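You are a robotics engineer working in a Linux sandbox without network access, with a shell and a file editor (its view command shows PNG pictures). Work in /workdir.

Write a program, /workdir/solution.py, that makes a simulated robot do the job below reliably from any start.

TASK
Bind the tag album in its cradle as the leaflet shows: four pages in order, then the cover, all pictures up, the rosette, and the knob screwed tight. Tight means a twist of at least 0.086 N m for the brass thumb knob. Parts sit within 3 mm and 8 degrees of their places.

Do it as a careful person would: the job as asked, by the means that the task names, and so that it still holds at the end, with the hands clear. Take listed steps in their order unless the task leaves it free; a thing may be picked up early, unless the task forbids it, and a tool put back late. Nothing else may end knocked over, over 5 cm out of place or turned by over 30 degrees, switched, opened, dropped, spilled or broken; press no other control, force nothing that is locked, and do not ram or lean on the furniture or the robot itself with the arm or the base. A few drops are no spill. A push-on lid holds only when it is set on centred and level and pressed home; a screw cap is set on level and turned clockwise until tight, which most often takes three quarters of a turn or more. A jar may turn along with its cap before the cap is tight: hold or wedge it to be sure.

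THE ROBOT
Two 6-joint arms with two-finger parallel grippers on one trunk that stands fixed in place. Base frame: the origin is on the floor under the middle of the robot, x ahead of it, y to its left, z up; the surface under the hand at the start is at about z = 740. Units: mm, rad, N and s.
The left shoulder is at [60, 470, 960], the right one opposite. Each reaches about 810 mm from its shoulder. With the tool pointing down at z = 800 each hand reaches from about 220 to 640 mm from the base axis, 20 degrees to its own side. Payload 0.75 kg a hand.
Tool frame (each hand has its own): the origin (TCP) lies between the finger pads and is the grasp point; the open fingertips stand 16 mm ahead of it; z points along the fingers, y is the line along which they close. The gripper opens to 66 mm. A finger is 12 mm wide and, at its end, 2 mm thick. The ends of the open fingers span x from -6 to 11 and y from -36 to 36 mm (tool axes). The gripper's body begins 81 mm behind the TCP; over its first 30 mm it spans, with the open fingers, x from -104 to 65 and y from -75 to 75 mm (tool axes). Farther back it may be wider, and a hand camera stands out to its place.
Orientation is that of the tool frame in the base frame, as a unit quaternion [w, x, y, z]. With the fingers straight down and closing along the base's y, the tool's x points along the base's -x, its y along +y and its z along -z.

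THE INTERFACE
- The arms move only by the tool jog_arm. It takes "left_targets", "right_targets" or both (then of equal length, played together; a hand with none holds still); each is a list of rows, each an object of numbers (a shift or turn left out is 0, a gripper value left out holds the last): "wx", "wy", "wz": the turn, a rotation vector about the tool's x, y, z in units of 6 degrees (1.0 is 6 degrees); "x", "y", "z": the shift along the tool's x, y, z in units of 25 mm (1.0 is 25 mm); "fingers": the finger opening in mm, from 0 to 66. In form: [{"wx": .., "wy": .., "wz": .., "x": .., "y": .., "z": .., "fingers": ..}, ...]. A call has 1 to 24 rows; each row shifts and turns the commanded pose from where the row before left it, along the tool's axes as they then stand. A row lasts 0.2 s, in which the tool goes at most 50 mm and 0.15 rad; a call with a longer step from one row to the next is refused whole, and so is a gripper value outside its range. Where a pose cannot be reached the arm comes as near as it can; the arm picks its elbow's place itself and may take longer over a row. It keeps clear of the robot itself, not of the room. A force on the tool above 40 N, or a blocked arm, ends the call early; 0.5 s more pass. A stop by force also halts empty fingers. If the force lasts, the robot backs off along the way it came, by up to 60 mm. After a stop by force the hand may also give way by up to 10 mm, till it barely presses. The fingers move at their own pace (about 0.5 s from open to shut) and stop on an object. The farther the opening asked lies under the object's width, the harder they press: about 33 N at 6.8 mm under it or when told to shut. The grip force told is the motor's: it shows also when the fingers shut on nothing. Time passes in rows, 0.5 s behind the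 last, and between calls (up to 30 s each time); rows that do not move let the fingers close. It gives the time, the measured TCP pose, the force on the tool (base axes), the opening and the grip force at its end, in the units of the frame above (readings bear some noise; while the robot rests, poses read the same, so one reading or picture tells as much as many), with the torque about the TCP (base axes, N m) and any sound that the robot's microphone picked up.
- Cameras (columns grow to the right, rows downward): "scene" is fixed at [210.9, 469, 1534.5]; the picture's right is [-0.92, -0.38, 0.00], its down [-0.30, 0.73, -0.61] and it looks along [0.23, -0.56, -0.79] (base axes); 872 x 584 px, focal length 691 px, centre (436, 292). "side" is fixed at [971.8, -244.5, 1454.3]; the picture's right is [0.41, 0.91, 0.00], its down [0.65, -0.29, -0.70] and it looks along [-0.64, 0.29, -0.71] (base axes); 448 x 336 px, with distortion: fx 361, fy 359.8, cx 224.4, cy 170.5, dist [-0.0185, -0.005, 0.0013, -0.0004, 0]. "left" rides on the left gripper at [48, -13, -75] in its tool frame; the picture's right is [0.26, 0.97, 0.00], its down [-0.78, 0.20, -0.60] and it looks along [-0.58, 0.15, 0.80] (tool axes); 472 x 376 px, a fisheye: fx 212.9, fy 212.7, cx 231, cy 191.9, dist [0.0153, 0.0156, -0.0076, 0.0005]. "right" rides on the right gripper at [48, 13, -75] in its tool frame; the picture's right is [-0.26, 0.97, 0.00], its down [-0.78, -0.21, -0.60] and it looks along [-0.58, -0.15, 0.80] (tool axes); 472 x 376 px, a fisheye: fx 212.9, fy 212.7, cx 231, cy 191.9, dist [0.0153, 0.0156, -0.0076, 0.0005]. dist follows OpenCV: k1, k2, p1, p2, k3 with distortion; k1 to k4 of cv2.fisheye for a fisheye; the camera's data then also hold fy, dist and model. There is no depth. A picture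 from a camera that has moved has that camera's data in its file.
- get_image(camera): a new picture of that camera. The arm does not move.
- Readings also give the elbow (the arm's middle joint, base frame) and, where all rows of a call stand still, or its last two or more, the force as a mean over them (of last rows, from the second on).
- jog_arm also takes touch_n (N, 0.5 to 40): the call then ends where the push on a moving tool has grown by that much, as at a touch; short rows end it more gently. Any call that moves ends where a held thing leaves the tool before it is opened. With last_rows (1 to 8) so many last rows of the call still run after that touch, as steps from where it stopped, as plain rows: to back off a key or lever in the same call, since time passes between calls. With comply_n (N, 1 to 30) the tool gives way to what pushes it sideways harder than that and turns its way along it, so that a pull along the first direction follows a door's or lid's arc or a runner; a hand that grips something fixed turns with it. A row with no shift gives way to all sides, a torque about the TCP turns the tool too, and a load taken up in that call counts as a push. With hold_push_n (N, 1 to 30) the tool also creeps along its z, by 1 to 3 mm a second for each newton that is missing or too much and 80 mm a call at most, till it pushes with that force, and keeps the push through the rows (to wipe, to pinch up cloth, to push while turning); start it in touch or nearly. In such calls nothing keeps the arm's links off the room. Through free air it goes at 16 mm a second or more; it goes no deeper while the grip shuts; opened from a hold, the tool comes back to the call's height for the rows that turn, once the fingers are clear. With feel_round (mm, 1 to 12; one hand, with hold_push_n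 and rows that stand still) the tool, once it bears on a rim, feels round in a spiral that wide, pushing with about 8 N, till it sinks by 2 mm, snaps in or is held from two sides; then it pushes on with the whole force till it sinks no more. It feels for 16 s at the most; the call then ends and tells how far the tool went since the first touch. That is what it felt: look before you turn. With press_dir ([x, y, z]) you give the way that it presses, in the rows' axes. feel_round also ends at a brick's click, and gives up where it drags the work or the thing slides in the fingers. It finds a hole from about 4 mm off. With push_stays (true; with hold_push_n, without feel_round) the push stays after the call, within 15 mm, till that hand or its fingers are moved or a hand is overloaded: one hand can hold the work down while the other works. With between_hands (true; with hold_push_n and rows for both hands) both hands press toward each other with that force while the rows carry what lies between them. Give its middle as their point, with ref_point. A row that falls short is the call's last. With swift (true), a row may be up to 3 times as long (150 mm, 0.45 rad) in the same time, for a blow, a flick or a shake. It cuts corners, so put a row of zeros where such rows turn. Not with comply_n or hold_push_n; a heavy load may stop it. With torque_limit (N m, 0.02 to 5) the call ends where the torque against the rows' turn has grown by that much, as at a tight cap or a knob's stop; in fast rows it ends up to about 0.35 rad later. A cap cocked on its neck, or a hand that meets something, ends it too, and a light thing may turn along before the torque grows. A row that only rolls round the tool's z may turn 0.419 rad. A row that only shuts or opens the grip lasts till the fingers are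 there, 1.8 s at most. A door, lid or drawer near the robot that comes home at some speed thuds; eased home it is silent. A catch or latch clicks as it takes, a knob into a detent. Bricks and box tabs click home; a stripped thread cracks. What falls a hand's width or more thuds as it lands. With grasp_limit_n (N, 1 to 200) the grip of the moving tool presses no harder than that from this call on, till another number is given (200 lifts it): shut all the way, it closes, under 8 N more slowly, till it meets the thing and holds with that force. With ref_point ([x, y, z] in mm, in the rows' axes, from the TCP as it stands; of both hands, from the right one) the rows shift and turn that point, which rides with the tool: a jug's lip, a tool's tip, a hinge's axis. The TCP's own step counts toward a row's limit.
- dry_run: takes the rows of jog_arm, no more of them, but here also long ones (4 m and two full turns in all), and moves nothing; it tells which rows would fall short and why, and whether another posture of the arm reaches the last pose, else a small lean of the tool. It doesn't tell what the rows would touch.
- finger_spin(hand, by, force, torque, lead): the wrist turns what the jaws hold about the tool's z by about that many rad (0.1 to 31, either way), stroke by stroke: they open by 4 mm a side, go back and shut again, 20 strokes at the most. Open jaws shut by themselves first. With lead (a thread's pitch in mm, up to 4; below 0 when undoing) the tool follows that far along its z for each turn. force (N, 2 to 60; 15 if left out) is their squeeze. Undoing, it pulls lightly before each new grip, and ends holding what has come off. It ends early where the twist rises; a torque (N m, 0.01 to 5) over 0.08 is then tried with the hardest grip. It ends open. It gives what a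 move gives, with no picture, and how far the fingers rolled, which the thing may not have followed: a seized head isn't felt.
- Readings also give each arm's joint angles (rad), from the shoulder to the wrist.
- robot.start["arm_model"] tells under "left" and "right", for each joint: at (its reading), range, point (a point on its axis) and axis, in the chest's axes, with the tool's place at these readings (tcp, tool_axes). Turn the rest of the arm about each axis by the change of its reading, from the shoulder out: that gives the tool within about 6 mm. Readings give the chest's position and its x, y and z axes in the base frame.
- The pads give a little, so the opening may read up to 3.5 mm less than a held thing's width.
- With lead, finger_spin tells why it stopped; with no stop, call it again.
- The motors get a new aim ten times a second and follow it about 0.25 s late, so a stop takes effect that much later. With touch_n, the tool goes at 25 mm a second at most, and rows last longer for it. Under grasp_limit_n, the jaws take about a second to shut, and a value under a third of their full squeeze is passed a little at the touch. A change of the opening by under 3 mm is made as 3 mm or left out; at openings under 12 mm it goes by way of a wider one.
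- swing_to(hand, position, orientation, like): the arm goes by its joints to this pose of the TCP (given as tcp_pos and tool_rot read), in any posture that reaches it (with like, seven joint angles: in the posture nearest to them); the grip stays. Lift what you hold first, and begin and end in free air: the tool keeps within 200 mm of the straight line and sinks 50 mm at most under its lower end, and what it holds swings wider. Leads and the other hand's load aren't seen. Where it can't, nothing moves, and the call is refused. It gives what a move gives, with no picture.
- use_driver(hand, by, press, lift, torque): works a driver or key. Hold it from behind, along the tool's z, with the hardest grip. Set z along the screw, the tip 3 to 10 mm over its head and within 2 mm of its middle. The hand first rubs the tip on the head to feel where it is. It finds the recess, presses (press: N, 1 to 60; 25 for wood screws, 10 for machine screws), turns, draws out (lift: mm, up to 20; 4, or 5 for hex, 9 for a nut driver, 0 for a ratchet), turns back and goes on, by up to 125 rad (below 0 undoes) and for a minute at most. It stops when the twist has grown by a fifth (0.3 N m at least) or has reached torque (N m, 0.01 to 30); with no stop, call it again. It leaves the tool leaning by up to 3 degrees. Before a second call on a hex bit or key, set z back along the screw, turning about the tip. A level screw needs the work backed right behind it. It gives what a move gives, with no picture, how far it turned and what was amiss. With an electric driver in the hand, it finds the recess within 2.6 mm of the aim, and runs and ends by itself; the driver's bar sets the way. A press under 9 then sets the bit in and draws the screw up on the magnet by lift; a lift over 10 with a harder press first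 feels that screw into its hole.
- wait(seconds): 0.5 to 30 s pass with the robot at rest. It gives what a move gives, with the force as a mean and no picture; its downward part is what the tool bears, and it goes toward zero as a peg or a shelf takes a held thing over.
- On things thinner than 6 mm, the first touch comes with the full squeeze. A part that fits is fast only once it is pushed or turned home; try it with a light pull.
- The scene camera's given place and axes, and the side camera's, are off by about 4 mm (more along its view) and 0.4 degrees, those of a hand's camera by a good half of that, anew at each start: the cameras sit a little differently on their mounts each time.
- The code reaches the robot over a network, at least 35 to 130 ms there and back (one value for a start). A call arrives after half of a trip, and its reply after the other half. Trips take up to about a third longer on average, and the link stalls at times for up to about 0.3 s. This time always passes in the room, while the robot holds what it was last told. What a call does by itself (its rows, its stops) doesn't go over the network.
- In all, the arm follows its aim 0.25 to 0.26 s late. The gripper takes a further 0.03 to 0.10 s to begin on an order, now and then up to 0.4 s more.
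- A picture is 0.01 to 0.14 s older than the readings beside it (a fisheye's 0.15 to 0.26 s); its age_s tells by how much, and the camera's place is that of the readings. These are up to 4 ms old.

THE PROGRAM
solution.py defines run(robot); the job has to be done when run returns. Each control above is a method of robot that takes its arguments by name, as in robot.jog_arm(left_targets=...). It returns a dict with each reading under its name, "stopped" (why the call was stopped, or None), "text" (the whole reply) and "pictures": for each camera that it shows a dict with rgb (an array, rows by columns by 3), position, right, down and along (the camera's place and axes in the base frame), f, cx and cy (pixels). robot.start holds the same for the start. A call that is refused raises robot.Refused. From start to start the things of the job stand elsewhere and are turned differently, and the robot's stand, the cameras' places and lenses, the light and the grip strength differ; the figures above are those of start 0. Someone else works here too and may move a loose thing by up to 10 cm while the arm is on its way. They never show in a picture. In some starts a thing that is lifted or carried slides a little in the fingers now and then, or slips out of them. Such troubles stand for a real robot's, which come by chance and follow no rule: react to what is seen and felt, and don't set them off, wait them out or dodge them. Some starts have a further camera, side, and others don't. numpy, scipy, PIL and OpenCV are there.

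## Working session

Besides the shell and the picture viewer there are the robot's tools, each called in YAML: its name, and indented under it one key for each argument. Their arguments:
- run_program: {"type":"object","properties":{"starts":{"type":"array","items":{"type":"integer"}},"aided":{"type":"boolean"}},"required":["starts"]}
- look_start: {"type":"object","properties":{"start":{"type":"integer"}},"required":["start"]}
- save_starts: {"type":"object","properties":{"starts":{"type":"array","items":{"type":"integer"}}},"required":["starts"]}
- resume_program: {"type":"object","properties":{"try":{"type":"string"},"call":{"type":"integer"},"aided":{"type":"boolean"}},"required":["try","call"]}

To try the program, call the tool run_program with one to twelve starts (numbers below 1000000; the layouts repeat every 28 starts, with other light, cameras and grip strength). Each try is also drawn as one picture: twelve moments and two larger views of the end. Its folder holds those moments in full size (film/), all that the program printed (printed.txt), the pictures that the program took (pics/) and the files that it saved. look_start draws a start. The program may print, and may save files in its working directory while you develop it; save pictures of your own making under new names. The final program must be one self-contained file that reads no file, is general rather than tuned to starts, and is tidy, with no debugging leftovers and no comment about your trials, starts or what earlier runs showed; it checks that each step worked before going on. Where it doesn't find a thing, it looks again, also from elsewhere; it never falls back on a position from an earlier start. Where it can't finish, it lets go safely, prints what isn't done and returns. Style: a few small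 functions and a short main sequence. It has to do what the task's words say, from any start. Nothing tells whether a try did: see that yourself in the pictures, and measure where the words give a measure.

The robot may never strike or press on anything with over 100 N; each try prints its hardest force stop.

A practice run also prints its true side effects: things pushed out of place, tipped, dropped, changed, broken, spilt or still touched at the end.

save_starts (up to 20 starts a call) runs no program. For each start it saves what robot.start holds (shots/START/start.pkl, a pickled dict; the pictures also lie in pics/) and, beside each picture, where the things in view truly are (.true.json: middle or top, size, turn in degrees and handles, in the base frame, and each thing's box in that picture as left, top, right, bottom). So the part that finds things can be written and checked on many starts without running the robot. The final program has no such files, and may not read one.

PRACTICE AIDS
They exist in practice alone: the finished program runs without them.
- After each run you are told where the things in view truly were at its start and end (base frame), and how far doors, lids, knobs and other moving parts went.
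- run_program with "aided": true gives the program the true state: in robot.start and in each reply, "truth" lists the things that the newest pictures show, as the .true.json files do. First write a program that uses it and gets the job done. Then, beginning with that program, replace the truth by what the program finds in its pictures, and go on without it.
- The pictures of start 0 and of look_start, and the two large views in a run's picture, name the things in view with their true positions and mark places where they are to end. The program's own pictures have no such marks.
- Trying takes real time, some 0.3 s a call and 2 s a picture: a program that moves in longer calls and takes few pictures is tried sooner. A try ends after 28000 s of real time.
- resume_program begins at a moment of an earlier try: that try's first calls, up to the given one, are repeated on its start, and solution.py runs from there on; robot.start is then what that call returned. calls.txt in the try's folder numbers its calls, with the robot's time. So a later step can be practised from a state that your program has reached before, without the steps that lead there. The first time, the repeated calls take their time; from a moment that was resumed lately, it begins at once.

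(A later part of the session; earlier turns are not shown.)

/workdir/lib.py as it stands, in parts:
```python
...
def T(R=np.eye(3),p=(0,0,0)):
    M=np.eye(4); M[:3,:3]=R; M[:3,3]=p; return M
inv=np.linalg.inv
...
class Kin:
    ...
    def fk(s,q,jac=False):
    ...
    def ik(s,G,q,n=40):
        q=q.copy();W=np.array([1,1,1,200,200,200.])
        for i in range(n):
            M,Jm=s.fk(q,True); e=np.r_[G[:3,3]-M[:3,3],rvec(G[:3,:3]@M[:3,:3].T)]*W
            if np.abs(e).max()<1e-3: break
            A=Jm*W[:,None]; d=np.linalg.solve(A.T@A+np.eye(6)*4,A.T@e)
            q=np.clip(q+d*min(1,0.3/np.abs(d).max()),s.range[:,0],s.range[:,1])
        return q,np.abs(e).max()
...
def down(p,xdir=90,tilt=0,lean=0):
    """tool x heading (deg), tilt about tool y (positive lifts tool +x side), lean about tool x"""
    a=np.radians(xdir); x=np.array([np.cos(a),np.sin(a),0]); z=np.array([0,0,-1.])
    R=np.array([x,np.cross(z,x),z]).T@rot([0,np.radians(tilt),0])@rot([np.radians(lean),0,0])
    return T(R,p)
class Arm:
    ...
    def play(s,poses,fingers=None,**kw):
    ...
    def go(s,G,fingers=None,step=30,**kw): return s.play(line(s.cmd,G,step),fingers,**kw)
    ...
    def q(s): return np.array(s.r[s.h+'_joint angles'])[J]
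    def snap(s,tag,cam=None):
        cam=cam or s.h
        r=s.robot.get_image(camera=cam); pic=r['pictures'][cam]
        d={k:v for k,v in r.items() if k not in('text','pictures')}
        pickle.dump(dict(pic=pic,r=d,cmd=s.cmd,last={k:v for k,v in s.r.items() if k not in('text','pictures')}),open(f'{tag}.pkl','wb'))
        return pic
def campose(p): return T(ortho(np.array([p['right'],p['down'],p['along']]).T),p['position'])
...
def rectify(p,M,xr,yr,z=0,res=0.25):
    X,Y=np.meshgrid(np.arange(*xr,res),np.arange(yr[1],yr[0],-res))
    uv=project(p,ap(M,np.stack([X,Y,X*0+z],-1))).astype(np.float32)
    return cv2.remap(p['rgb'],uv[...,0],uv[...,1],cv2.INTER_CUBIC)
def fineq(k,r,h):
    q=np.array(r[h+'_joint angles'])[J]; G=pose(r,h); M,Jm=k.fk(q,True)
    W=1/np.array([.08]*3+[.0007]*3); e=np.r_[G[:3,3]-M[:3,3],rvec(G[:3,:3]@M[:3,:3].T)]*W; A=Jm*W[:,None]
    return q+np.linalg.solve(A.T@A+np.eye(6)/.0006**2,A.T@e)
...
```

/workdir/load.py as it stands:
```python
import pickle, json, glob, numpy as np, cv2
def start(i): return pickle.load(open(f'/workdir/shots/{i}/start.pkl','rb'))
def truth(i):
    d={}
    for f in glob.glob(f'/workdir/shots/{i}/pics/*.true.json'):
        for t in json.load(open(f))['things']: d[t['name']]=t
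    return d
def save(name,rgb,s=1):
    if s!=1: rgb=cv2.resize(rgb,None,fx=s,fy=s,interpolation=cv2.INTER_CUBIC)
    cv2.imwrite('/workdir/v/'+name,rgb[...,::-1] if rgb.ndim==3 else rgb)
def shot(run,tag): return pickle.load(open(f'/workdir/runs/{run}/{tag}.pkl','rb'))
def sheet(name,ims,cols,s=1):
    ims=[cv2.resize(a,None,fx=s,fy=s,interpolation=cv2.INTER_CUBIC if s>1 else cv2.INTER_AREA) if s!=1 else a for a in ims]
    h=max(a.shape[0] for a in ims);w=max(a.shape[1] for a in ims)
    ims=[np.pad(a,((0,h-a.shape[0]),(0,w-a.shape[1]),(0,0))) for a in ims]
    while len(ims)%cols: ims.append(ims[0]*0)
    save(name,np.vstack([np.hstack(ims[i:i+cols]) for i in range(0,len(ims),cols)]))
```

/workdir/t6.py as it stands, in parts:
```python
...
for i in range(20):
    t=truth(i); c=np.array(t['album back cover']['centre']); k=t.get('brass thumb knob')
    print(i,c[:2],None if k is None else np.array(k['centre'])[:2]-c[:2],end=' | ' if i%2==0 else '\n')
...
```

```bash
cd /workdir; cat > t7.py <<'E'
from lib import *
from load import *
ims=[]
for i in (1,5,6,2,8,19,11,10):
    st=start(i); c=truth(i)['album back cover']['centre']
    for cam in('scene','side'):
        p=st['pictures'][cam]; M=inv(campose(p))@T(p=(c[0],c[1],740))
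        a=rectify(p,M,(-260,300),(-560,620),0,2.6); cv2.putText(a,str(i),(5,20),0,.7,(255,0,0),2); ims.append(a)
sheet('a.png',ims,8)
E
python3 t7.py
```

```text
(no output)
```

View /workdir/v/a.png

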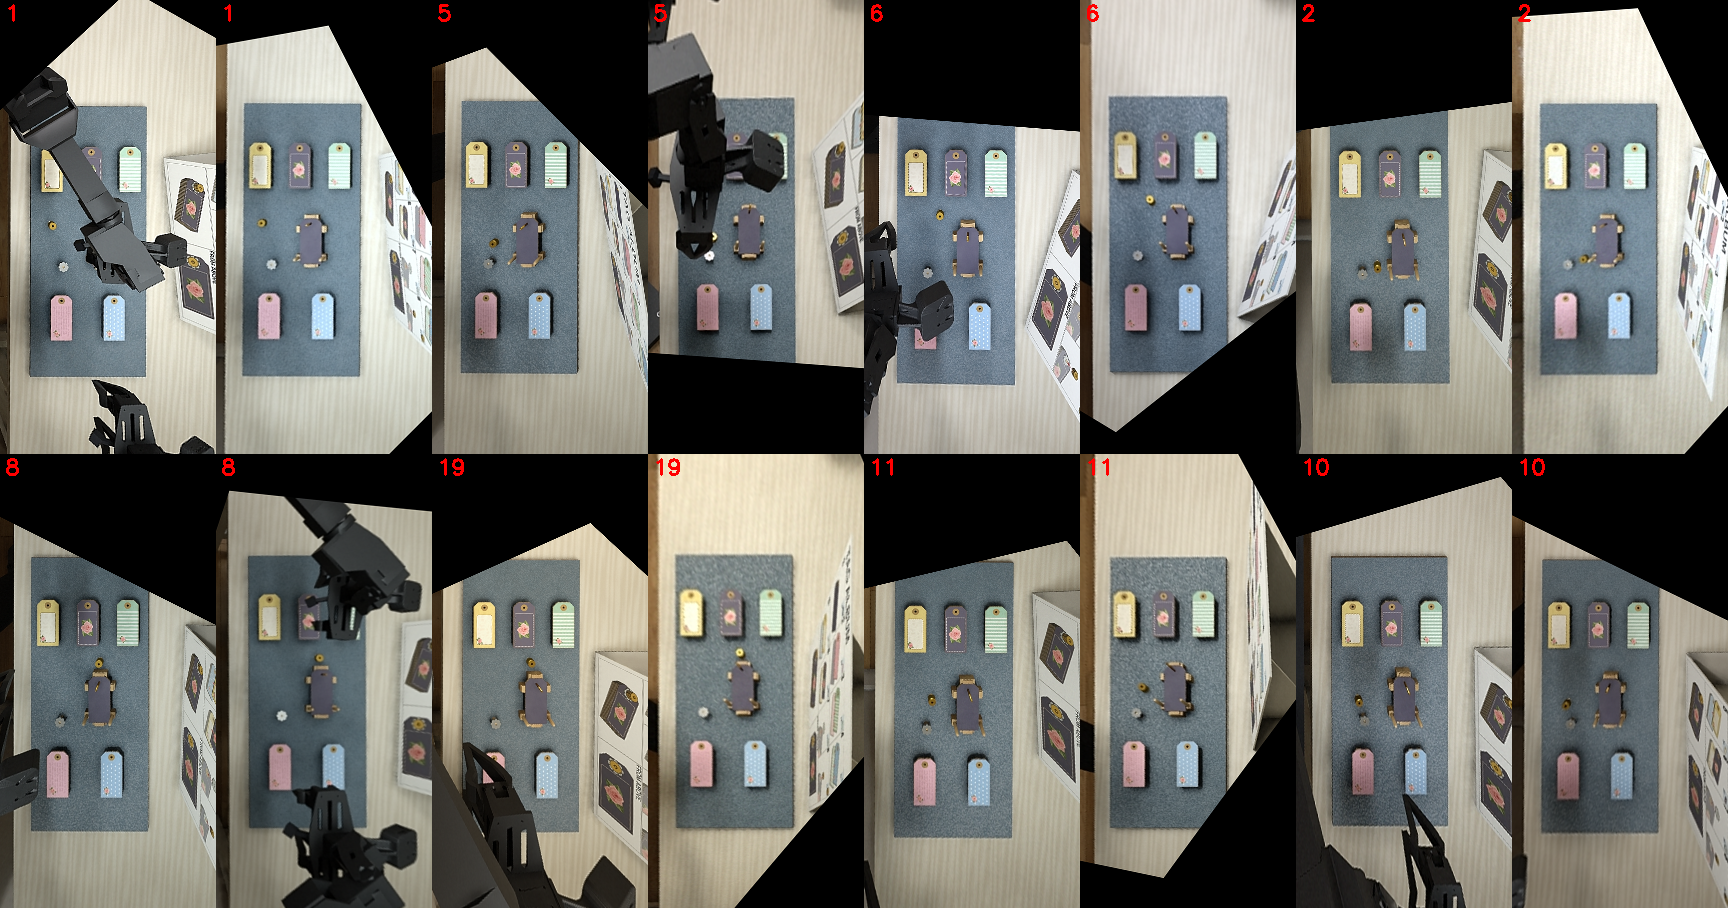

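```bash
cd /workdir; cat > t8.py <<'E'
from lib import *
np.set_printoptions(precision=1,suppress=True,linewidth=250)
for s in (7,13,8):
    try: log=pickle.load(open(f'runs/004_start{s}/log.pkl','rb'))
    except Exception as e: print(e); continue
    for h in('right','left'):
        L=[l for l in log if l[0]==h][:36]
        e=np.array([(l[1]-l[2])*1000 for l in L]); print(s,h,L[0][1])
        for j in range(6): print(j,' '.join(f'{v:3.0f}' for v in e[:,j]))
E
python3 t8.py
```

```text
7 right [0.8 0.8 1.2 0.4 0.9 2.1]
0  -2   2   4   3   2   4   3   2   1   1   2  -3  -2  -5  -4  -1  -1  -3  -5  -4  -4  -4  -3  -2  -4  -2  -1  -3  -4   1   1   1   3   4   2   4
1   8   5   1  -4  -8 -11 -15 -18 -22 -26 -29 -26 -21 -18 -13 -10  -6  -3   2   2   5   8   6   5   6   6   8   6   4   0  -4  -7 -11 -15 -19 -23
2  -8  -4   0   4   8  11  11  11   8  11  14   9   5   2  -0   3   0   0   1   6   3  -0  -2   1  -0  -3  -6  -3   0   4   8   2   5   6  10  11
3  -2   1  -1   4   4   3   2   5   5   4   4   2  -0   0   3  -1  -4  -1   4   3   2   0  -4  -3  -2  -5  -8  -0   2   0   5   2   2   2   6  -1
4  -8  -1  -0  -2  -2  -3  -3   1   3   0   0  -9  -8 -12  -9 -13  -6  -9  -9 -13 -15  -8  -8 -13  -9  -4  -6  -8  -7  -4  -5   2   5  -1  -2  -0
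5   3   2   5   0   1   2   2   2   2  -2   0  -4  -7 -10  -7  -6   1  -2  -7 -13 -12  -6  -2  -4  -3   1  -3  -1  -1  -1  -6  -2   1  -1  -2   0
7 left [ 0.8  0.9  0.8  0.1  1.3 -0.8]
0   5   5   6   4   4   3   1   3   3   4   1  -3  -4  -2  -3  -1  -3  -3  -3  -1  -3  -3  -2   1  -1   1  -0   1   1   3   4   2   3   4   3   3
1  15  10   5   1  -3  -8 -12 -16 -19 -23 -26 -22 -18 -14 -10  -6  -2   2   6   9   9   7   6   5   7   1  -0  -1  -1  -5  -9 -13 -17 -21 -25 -28
2 -18 -12  -7  -2   1   6   9  10   4   8  12   9   5   3   1  -3  -7  -2  -5  -9  -9  -2   1  -1  -3   6  10   9  11   5   9   0  -6  -2   2   4
3   4   3   3   6   1   3   6   4   3   5   7   3   3  -0  -1  -4  -1  -0  -2  -4  -2   2   0  -3  -5  -3  -5  -8  -2   4   2   7   2   2   3   4
4   6   2   0  -5   1  -4  -0   1  -4  -4  -3 -10  -9 -13  -2  -6   1  -7  -5   0  -4  -9  -8 -12  -9 -11  -6 -10 -11  -1  -5   0   6   5   2  -3
5  -1   3   4   1   1   0  -1   3   4   2  -1  -5  -5  -4  -3  -2  -0  -3  -2   0  -2  -4  -3  -0   1   2   2   3   3   5   6   4   1   3   2   1
13 right [0.8 0.8 1.2 0.4 0.9 2.1]
0  -2   2   0   2   3   1   3   1   3   2   2  -1  -2  -1  -2  -3  -1  -2  -2  -4   0  -2  -2  -1  -3  -1  -1  -1   1   3   2   1   0   3   1   2
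1  12   8   4  -1  -5  -9 -13 -17 -22 -25 -30 -25 -20 -16 -12  -7  -3   1   4   6   9   7   4   3   4   2   6   9   7   3  -1  -6 -10 -15 -19 -22
2 -10  -3   3   7   9  11   8   7  11  10   7   2  -3  -2  -4   1   2   3   3   2  -2  -3   3   5   4   6   2  -2  -2   1   4   9  12  10   7  11
3  -4   0   5  -2  -0   5  -1   4   4   4   1  -4  -5  -4  -6   0  -3  -0  -1   2  -6  -4  -1  -1  -4  -7 -10 -14 -14  -9  -2   2   6  -0   3   1
4  -2  -4  -3  -2  -4  -4  -0  -3  -0   3   2  -6 -11 -11  -9 -12 -15  -9 -13 -13 -13 -10 -14 -17  -9 -12 -11  -8  -8  -0   3   3  -1  -5  -1   1
5   5   5   2  -4   1  -2   1  -5  -1   2   4   0  -1  -3  -0  -3  -5  -1  -2  -6   4   0  -4  -5  -2  -0   1   7   7  11   2  -0  -5  -0   1   4
13 left [ 0.8  0.9  0.8  0.1  1.3 -0.8]
0  -0   0   2   1   1   1   3   1   2   1   2  -1  -2  -2  -3  -2  -3  -1  -4  -1  -1  -2  -1  -0  -2  -1  -4  -1  -1   2   1   0   2   2   0   1
1  -4  -8 -12 -16 -20 -24 -27 -31 -35 -33 -37 -33 -28 -24 -20 -16 -12  -9  -5  -3  -0   4   6   7   8   3   5   0   0  -5  -9 -13 -17 -21 -24 -28
2  16  20  23  14  14  17  19   9  12   3   8   7   4   6   3   5   6   3   0  10   7   1  -1  -5  -9   3   1   5   5  10  14   9  12  11  14  12
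3   3   6  -1   4   4   6   2   6   4   2   2  -4  -3  -1  -1  -4  -1  -5  -1  -5  -8  -2  -7 -10  -4  -8  -3  -7  -7  -3   0   4   3   5   6   3
4 -13 -10  -6  -4  -2  -3  -8  -4   0  -2  -2 -11 -14 -11  -8 -11  -4  -8 -12 -14 -13  -5  -6  -7  -6 -10 -10 -14 -14 -10 -12  -5  -3  -1  -9  -5
5 -11  -7   0   2   1   2   6   5  -1   1   1  -2  -7  -6  -6  -5  -5  -4  -9  -2  -1  -0  -0  -0  -3  -3  -5  -4  -4   0   1   1   3   5   4   7
[Errno 2] No such file or directory: 'runs/004_start8/log.pkl'
```

```bash
cd /workdir; cat > solution.py <<'E'
import sys; sys.path.insert(0,'/workdir')
from lib import *
np.set_printoptions(precision=0,suppress=True,linewidth=250)
def run(robot):
    tr={t['name']:np.array(t['centre']) for t in robot.start['truth']}
    c=tr['album back cover']
    L=Arm(robot,'left');A=Arm(robot,'right')
    L.go(down([300,330,1000],180))
    G=down(c+(0,-10,70),90,20)
    A.go(G); q0,e=A.k.ik(G,A.q()); A.play([A.k.fk(q0)]*3)
    out=open('jit.txt','w')
    def seq(name,d,n,rows,still=1):
        nonlocal q0
        f=[fineq(A.k,A.r,A.h)]
        for i in range(n):
            A.play([A.k.fk(q0+d*(k+1)/rows) for k in range(rows)]+[A.k.fk(q0+d)]*still); q0=q0+d; f.append(fineq(A.k,A.r,A.h))
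        print(name,file=out); D=np.diff(f,axis=0).T*1000
        for j in range(6): print(j,' '.join(f'{v:4.1f}' if abs(v)>.7 else '   .' for v in D[j]),file=out)
        out.flush()
    e=np.eye(6)
    seq('still',e[1]*0,4,1)
    seq('sh +3',e[1]*.003,10,1)
    seq('sh +3 slow',e[1]*.003,6,5)
    seq('sh back',e[1]*-.04,2,3)
    for j in (0,2,3,4):
        seq(f'j{j} +2',e[j]*.002,14,1)
        seq(f'j{j} -4 slow',e[j]*-.004,8,5)
E
```

```text
(no output)
```

run_program:
  starts: [7,13]
  aided: true

```text
start 7: the program ran to its end; ended at 143 s after 113 calls; force stops 0; side effects: none; picture: runs/005_start7/film.png
truly, at the start (base frame, mm): pink tag page middle [339.0, -205.0, 759.0], turned -90.0 degrees; green tag page middle [514.0, 175.0, 759.0], turned -90.0 degrees; blue tag page middle [474.0, -205.0, 759.0], turned -90.0 degrees; yellow tag page middle [314.0, 175.0, 759.0], turned -90.0 degrees; album front cover middle [414.0, 175.0, 759.0], turned -90.0 degrees; rosette washer middle [344.0, -75.0, 759.0], turned -90.0 degrees; brass thumb knob middle [388.0, 68.0, 753.0], turned -96.0 degrees; album back cover middle [444.0, -15.0, 774.0], turned -90.0 degrees; album project board middle [414.0, -15.0, 762.0], turned -90.0 degrees
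truly, at the end (base frame, mm): pink tag page middle [339.0, -205.0, 759.0], turned -90.0 degrees; green tag page middle [514.0, 175.0, 759.0], turned -90.0 degrees; blue tag page middle [474.0, -205.0, 759.0], turned -90.0 degrees; yellow tag page middle [314.0, 175.0, 759.0], turned -90.0 degrees; album front cover middle [414.0, 175.0, 759.0], turned -90.0 degrees; rosette washer middle [344.0, -75.0, 759.0], turned -90.0 degrees; brass thumb knob middle [388.0, 68.0, 753.0], turned -96.0 degrees; album back cover middle [444.0, -15.0, 774.0], turned -90.0 degrees; album project board middle [414.0, -15.0, 762.0], turned -90.0 degrees; album leaflet middle [741.0, -4.0, 873.0], turned -95.0 degrees

start 13: the program ran to its end; ended at 144 s after 113 calls; force stops 0; side effects: none; picture: runs/005_start13/film.png
truly, at the start (base frame, mm): pink tag page middle [339.0, -205.0, 759.0], turned -90.0 degrees; green tag page middle [514.0, 175.0, 759.0], turned -90.0 degrees; blue tag page middle [474.0, -205.0, 759.0], turned -90.0 degrees; yellow tag page middle [314.0, 175.0, 759.0], turned -90.0 degrees; album front cover middle [414.0, 175.0, 759.0], turned -90.0 degrees; rosette washer middle [344.0, -75.0, 759.0], turned -90.0 degrees; brass thumb knob middle [425.0, 79.0, 753.0], turned 99.0 degrees; album back cover middle [444.0, -15.0, 774.0], turned -90.0 degrees; album project board middle [414.0, -15.0, 762.0], turned -90.0 degrees
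truly, at the end (base frame, mm): pink tag page middle [339.0, -205.0, 759.0], turned -90.0 degrees; green tag page middle [514.0, 175.0, 759.0], turned -90.0 degrees; blue tag page middle [474.0, -205.0, 759.0], turned -90.0 degrees; yellow tag page middle [314.0, 175.0, 759.0], turned -90.0 degrees; album front cover middle [414.0, 175.0, 759.0], turned -90.0 degrees; rosette washer middle [344.0, -75.0, 759.0], turned -90.0 degrees; brass thumb knob middle [425.0, 79.0, 753.0], turned 99.0 degrees; album back cover middle [444.0, -15.0, 774.0], turned -90.0 degrees; album project board middle [414.0, -15.0, 762.0], turned -90.0 degrees; album leaflet middle [739.0, 12.0, 873.0], turned -93.0 degrees
```

```bash
cd /workdir; cat runs/005_start7/jit.txt
```

```text
still
0    .    .    .    .
1    .    .    .    .
2 -1.5    . -1.6    .
3    .    .    .    .
4    .    .    .    .
5    .    .    .    .
sh +3
0    .    .    .    .    .    .    .    .    .    .
1  2.0  1.1  8.1    .  5.6  2.8  5.3  2.1    .  3.1
2    .    . -1.0    . -1.7    . -3.9    .  0.8    .
3    . -1.4    .  2.1    .    .    .    .    .    .
4 -2.9 -7.5  2.6    .  4.1    .  6.8    . -8.2    .
5    .    .    .    .    .    .    .    .    .    .
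sh +3 slow
0    .    .    .    .    .    .
1    .  2.9  7.2  4.9    .  6.0
2  1.1  1.4 -0.8 -1.7  1.0 -1.5
3  1.5    . -6.3    .    .    .
4 -2.1 -2.1  2.0  2.3 -0.8  0.8
5    . -1.6  2.3    .    .  5.1
sh back
0    .    .
1    . -43.5
2    .    .
3  2.9  2.4
4  3.0 -1.7
5 -5.3  1.3
j0 +2
0    .    .  0.9  1.5  2.3  2.2  2.0  2.6  1.8    .  1.8  3.1  1.3  3.8
1 -1.8    . -1.3    .    .    . -0.9    . -0.7 -0.9    .    .    .    .
2    .    .  1.2 -0.7    .    .    .    .    .  1.3    .    .  0.8 -0.8
3    . -1.1  0.7    .    .    .    .  1.0    .    .    .    .    . -5.0
4    .    . -1.0    .    .    .    .    .    . -2.1    . -3.4 -0.9  8.2
5    .    .    . -2.3 -1.5    .  1.0  1.9 -2.9 -1.7    .    .  1.1  0.7
j0 -4 slow
0    . -4.8 -2.6 -3.9 -6.0 -4.6 -2.6 -3.5
1    .    .    .    .    .    .    .    .
2 -2.9 -0.7 -2.0 -1.4    .    . -2.3 -1.3
3  1.9  3.0 -5.7  1.3  2.3  1.4 -4.2    .
4 -3.8  1.5  3.1  0.9    .  1.3  2.2    .
5  0.9 -5.4  7.4  0.7 -2.2 -3.3  2.9    .
j2 +2
0 -2.0    .    .    .    .    .    .    .    .    . -1.0    .    .    .
1    .    .    .    . -0.7    . -0.8    .    .    .    .    .    .    .
2    .    .  0.9    .  3.2  8.9  1.6    .    .  2.8  1.8    .  1.3    .
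3    .    .    .    .  1.5    .    .    .    .    .  3.6  0.8  2.1 -6.5
4    .    . -2.9    .    . -2.5 -0.9    .  0.7 -2.8  7.1    . -1.8    .
5 -1.5    .    .    . -1.7  1.2  1.4    .    .    . -1.4 -1.6 -0.8 -1.2
j2 -4 slow
0    .    .    .    .    .    . -2.0    .
1    .    .    .    .    .    .    .    .
2    .    .    . -1.1 -11.7 -3.6    . -3.7
3    .  3.3 -1.2 -2.1    . -1.3  6.6 -2.9
4  2.5 -3.3    .  3.1  5.3  1.9 -2.1    .
5  1.4  1.6    .    .    .    . -6.2  6.4
j3 +2
0    .    .    .    .    .    .    .    .    .    .    .    .    .    .
1    .    .    .    .    .    .    .    .    .    .    .    .    .    .
2 -1.3    .    .    .    . -1.0    .    . -1.6    .    .    .    .    .
3 -0.8  5.7    .    .    .  8.7    .    .    .    .  9.6    .    .    .
4    . -2.9    .    .    .    .    .    .    .    .    .    .    .    .
5  1.2 -1.6 -1.4    .    . -0.8    .    .    .    . -2.3    .    .    .
j3 -4 slow
0    .    .    .    .    .    .    .    .
1    .    .    .    .    .    .    .    .
2    .    . -4.4    .    .    .    . -1.4
3    .    . -7.5    . -7.5    . -6.1    .
4    .    .  7.2    . -4.9    .  1.1    .
5    . -1.3  3.9    .    .    .    .    .
j4 +2
0    .    .    .    .    .    .    .    .    .    .    .    .    .    .
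1    .    .    .    .    .    .    .    .    .    .    .    .    .    .
2    .    . -2.0 -0.7 -0.8    .    .    .    .  1.2 -0.9    .  1.1    .
3    .    . -2.9    .    .    . -3.0    .    .    . -2.1  3.3    .    .
4    .    .  9.4    .  1.1    .  3.4    .    . -0.7  5.7  0.7 -0.8    .
5    .    . -0.8    .    .    .  1.0    .    .    .  2.8    .    .    .
j4 -4 slow
0    .    .    .    .    .    .    .    .
1    .    .    .    .    .    .    .    .
2    . -2.0 -1.5  1.1 -0.9  5.8 -1.1 -1.2
3    .    .    .    .    .  0.7    .    .
4  3.7  1.7    . -11.3    . -15.7    .  1.7
5    .    .    .    .    . -1.4    .    .
```

```bash
cd /workdir; cat > solution.py <<'E'
import sys; sys.path.insert(0,'/workdir')
from lib import *
np.set_printoptions(precision=1,suppress=True,linewidth=250)
def run(robot):
    tr={t['name']:np.array(t['centre']) for t in robot.start['truth']}
    c=tr['album back cover']
    L=Arm(robot,'left');A=Arm(robot,'right')
    L.go(down([300,330,1000],180))
    G=down(c+(0,-10,90),90,20)
    A.go(G); A.play([G]*3)
    out=open('jit.txt','w')
    def seq(name,fn,n=12):
        f=[fineq(A.k,A.r,A.h)];raw=[A.q()]
        for i in range(n):
            A.r=fn(i); f.append(fineq(A.k,A.r,A.h)); raw.append(A.q())
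        D=np.diff(f,axis=0).T*1000
        print(name,'rms',D.std(1),'raw',np.diff(raw,axis=0).std(0)*1000,file=out)
        for j in (2,3,4): print('  ',j,' '.join(f'{v:4.1f}' if abs(v)>.7 else '   .' for v in D[j]),file=out)
        out.flush()
    Z=dict(x=0.)
    jog=lambda rows,**k:robot.jog_arm(right_targets=rows,**k)
    seq('still1',lambda i:jog([Z]))
    seq('still8',lambda i:jog([Z]*8))
    seq('wait',lambda i:robot.wait(seconds=1))
    seq('tiny',lambda i:jog([dict(y=.001*(-1)**i),Z]))
    seq('.2mm',lambda i:jog([dict(y=.008*(-1)**i),Z]))
    seq('.6mm',lambda i:jog([dict(y=.024*(-1)**i),Z]))
    seq('1.5mm',lambda i:jog([dict(y=.06*(-1)**i),Z]))
    seq('1.5mm long',lambda i:jog([dict(y=.06*(-1)**i)]+[Z]*8))
    seq('1.5mm creep',lambda i:jog([dict(y=.004*(-1)**i)]*15+[Z]))
    seq('1.5mm touch',lambda i:jog([dict(y=.06*(-1)**i),Z],touch_n=30))
    seq('other arm',lambda i:robot.jog_arm(left_targets=[dict(y=.4*(-1)**i),Z]))
    seq('fingers',lambda i:jog([dict(fingers=50+5*(-1)**i),Z]))
    seq('still1',lambda i:jog([Z]))
    print(A.r['text'],file=out); out.flush()
E
```

```text
(no output)
```

run_program:
  starts: [7]
  aided: true

```text
start 7: the program ran to its end; ended at 225 s after 159 calls; force stops 0; side effects: none; picture: runs/006_start7/film.png
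truly, at the start (base frame, mm): pink tag page middle [339.0, -205.0, 759.0], turned -90.0 degrees; green tag page middle [514.0, 175.0, 759.0], turned -90.0 degrees; blue tag page middle [474.0, -205.0, 759.0], turned -90.0 degrees; yellow tag page middle [314.0, 175.0, 759.0], turned -90.0 degrees; album front cover middle [414.0, 175.0, 759.0], turned -90.0 degrees; rosette washer middle [344.0, -75.0, 759.0], turned -90.0 degrees; brass thumb knob middle [388.0, 68.0, 753.0], turned -96.0 degrees; album back cover middle [444.0, -15.0, 774.0], turned -90.0 degrees; album project board middle [414.0, -15.0, 762.0], turned -90.0 degrees
truly, at the end (base frame, mm): pink tag page middle [339.0, -205.0, 759.0], turned -90.0 degrees; green tag page middle [514.0, 175.0, 759.0], turned -90.0 degrees; blue tag page middle [474.0, -205.0, 759.0], turned -90.0 degrees; yellow tag page middle [314.0, 175.0, 759.0], turned -90.0 degrees; album front cover middle [414.0, 175.0, 759.0], turned -90.0 degrees; rosette washer middle [344.0, -75.0, 759.0], turned -90.0 degrees; brass thumb knob middle [388.0, 68.0, 753.0], turned -96.0 degrees; album back cover middle [444.0, -15.0, 774.0], turned -90.0 degrees; album project board middle [414.0, -15.0, 762.0], turned -90.0 degrees; album leaflet middle [741.0, -4.0, 873.0], turned -95.0 degrees
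```

```bash
cd /workdir; cat runs/006_start7/jit.txt | cut -c1-400 | head -90
```

```text
still1 rms [0.1 0.3 0.7 0.4 0.5 0.1] raw [0.6 0.7 0.9 0.  0.6 0. ]
   2    .    . -2.3    .    . -1.2    .    . -1.0 -0.7    .    .
   3    .    .    .    .    .    . -0.7    .    .    .    .    .
   4    .    .    .    .    .    .    . -1.2    .    .    .    .
still8 rms [0.1 0.2 0.4 0.5 0.4 0.3] raw [0.  0.8 0.6 0.6 0.  0. ]
   2    . -0.7    .    .    .    . -1.1    .    .    .    .    .
   3  1.8    .    .    .    .    .    .    .    .    .    .    .
   4 -0.9    .    .    .    .    .    .    .    .    .    .    .
wait rms [0.1 0.2 0.3 0.1 0.4 0.1] raw [0.6 0.6 0.  0.  0.6 0. ]
   2    .    .    .    .    .    .    .    .    .    .    .    .
   3    .    .    .    .    .    .    .    .    .    .    .    .
   4    .    .    . -1.1    .    .    .    .    .    .    .    .
tiny rms [0.1 0.2 0.1 0.1 0.2 0.1] raw [0.  0.6 0.  0.  0.  0. ]
   2    .    .    .    .    .    .    .    .    .    .    .    .
   3    .    .    .    .    .    .    .    .    .    .    .    .
   4    .    .    .    .    .    .    .    .    .    .    .    .
.2mm rms [0.1 0.3 0.5 0.1 0.4 0.5] raw [0.6 0.  0.8 0.  0.6 0.6]
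   2    .    . -1.2 -1.1    . -1.2    .    .    .    .    .    .
   3    .    .    .    .    .    .    .    .    .    .    .    .
   4    .    .  1.4    .    .    .    .    .    .    .    .    .
.6mm rms [0.1 0.1 0.2 0.2 0.3 0. ] raw [0.  0.3 0.  0.  0.6 0. ]
   2    .    .    .    .    .    .    .    .    .    .    .    .
   3    .    .    .    .    .    .    .    .    .    .    .    .
   4    .    .    .  1.1    .    .    .    .    .    .    .    .
1.5mm rms [0.1 0.5 1.  0.2 0.6 0.1] raw [0.  1.  1.1 0.  0.8 0. ]
   2 -1.2    . -0.7    . -1.6    .    .    . -2.1  1.9    .    .
   3    .    .    .    .    .    .    .    .    .    .    .    .
   4  0.7    .    .    .  0.7    .    .    .  1.2 -1.6    .    .
1.5mm long rms [0.2 0.4 1.4 0.3 0.7 0.1] raw [0.8 1.  1.7 0.  0.8 0. ]
   2 -0.9  2.0 -1.0  1.6 -0.9  2.1 -1.8    . -1.4  1.4 -1.2  1.6
   3    .    .    . -0.7    .    .    .    .    .    .    .    .
   4  1.0 -1.6    .    .    .    .    .    .    . -0.7    .    .
1.5mm creep rms [0.1 0.6 1.5 0.3 1.  0.2] raw [0.6 1.3 1.3 0.  1.2 0. ]
   2    . -1.1    .    . -2.3  2.5 -1.1  3.3 -0.7    . -1.4    .
   3    .    .    .    .    .    .  0.7    .    .    .    .  0.7
   4    .    .    .    .  1.8 -1.9  1.3 -1.2    .    .    .    .
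1.5mm touch rms [0.2 0.2 0.8 0.5 0.8 1.3] raw [0.8 0.  0.6 0.  1.2 1.8]
   2    .    .    .    .    .    . -1.0  0.9    .  2.1    .    .
   3    .    .    .    .    .    . -1.0    .    .    .    .    .
   4    .    .    .    .    .    .  1.4 -1.0  1.0 -1.8    .    .
other arm rms [0.1 0.1 0.1 0.1 0.1 0.4] raw [0.6 0.  0.  0.  0.  0.6]
   2    .    .    .    .    .    .    .    .    .    .    .    .
   3    .    .    .    .    .    .    .    .    .    .    .    .
   4    .    .    .    .    .    .    .    .    .    .    .    .
fingers rms [0.3 0.3 0.7 3.  1.1 3.9] raw [0.  0.  1.  3.2 1.1 3.8]
   2    .    .    .    .    .  1.2 -1.5  1.2    .    .    .    .
   3 -3.1  1.6 -4.5    .    .  2.3 -7.0  1.2  2.6    . -4.8    .
   4  2.1    .    . -1.9 -1.3    .    . -2.0    .    .    . -1.8
still1 rms [0.1 0.2 0.4 0.2 0.5 0.2] raw [0.6 0.6 0.6 0.3 0.6 0. ]
   2    .  1.1    .    .    .    .    .    .  1.0    .    .    .
   3    .    .    .    .    .    .    .    .    .    .    .    .
   4  0.8 -1.5    .    .    .    .    .    .    .    .    .    .
time_s: 225.3
left_tcp_pos: [299.3, 330.9, 1000.5]
left_tool_rot: [0.001, -0.001, 1.0, -0.004]
left_force: [0.5, 1.3, 0.4]
left_mean force: [-0.34, 0.63, 0.4]
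left_moment: [0.06, 0.06, 0.01]
left_gripper_width: 65.9
left_grip_force: 0.1
left_joint angles: [0.522, -0.251, 0.0, 2.042, 0.007, 1.346, 0.522]
left_elbow: [45.0, 478.9, 1265.0]
right_tcp_pos: [444.8, -25.9, 859.3]
right_tool_rot: [-0.12, 0.697, 0.697, 0.121]
right_force: [2.4, 2.1, -0.2]
right_mean force: [2.38, 2.0, 0.65]
right_moment: [-0.14, 0.1, 0.06]
right_gripper_width: 45.0
right_grip_force: 0.2
right_joint angles: [0.777, 0.768, 0.0, 1.096, 0.279, 1.049, 2.234]
right_elbow: [239.0, -294.2, 1133.9]
right joints allow a turn about the tool's z of: [0.698, -5.236]
chest position: [0.0, -0.1, 960.0]
chest axes: [[1.0, 0.0, 0.0], [0.0, 1.0, 0.0], [0.0, 0.0, 1.0]]
```

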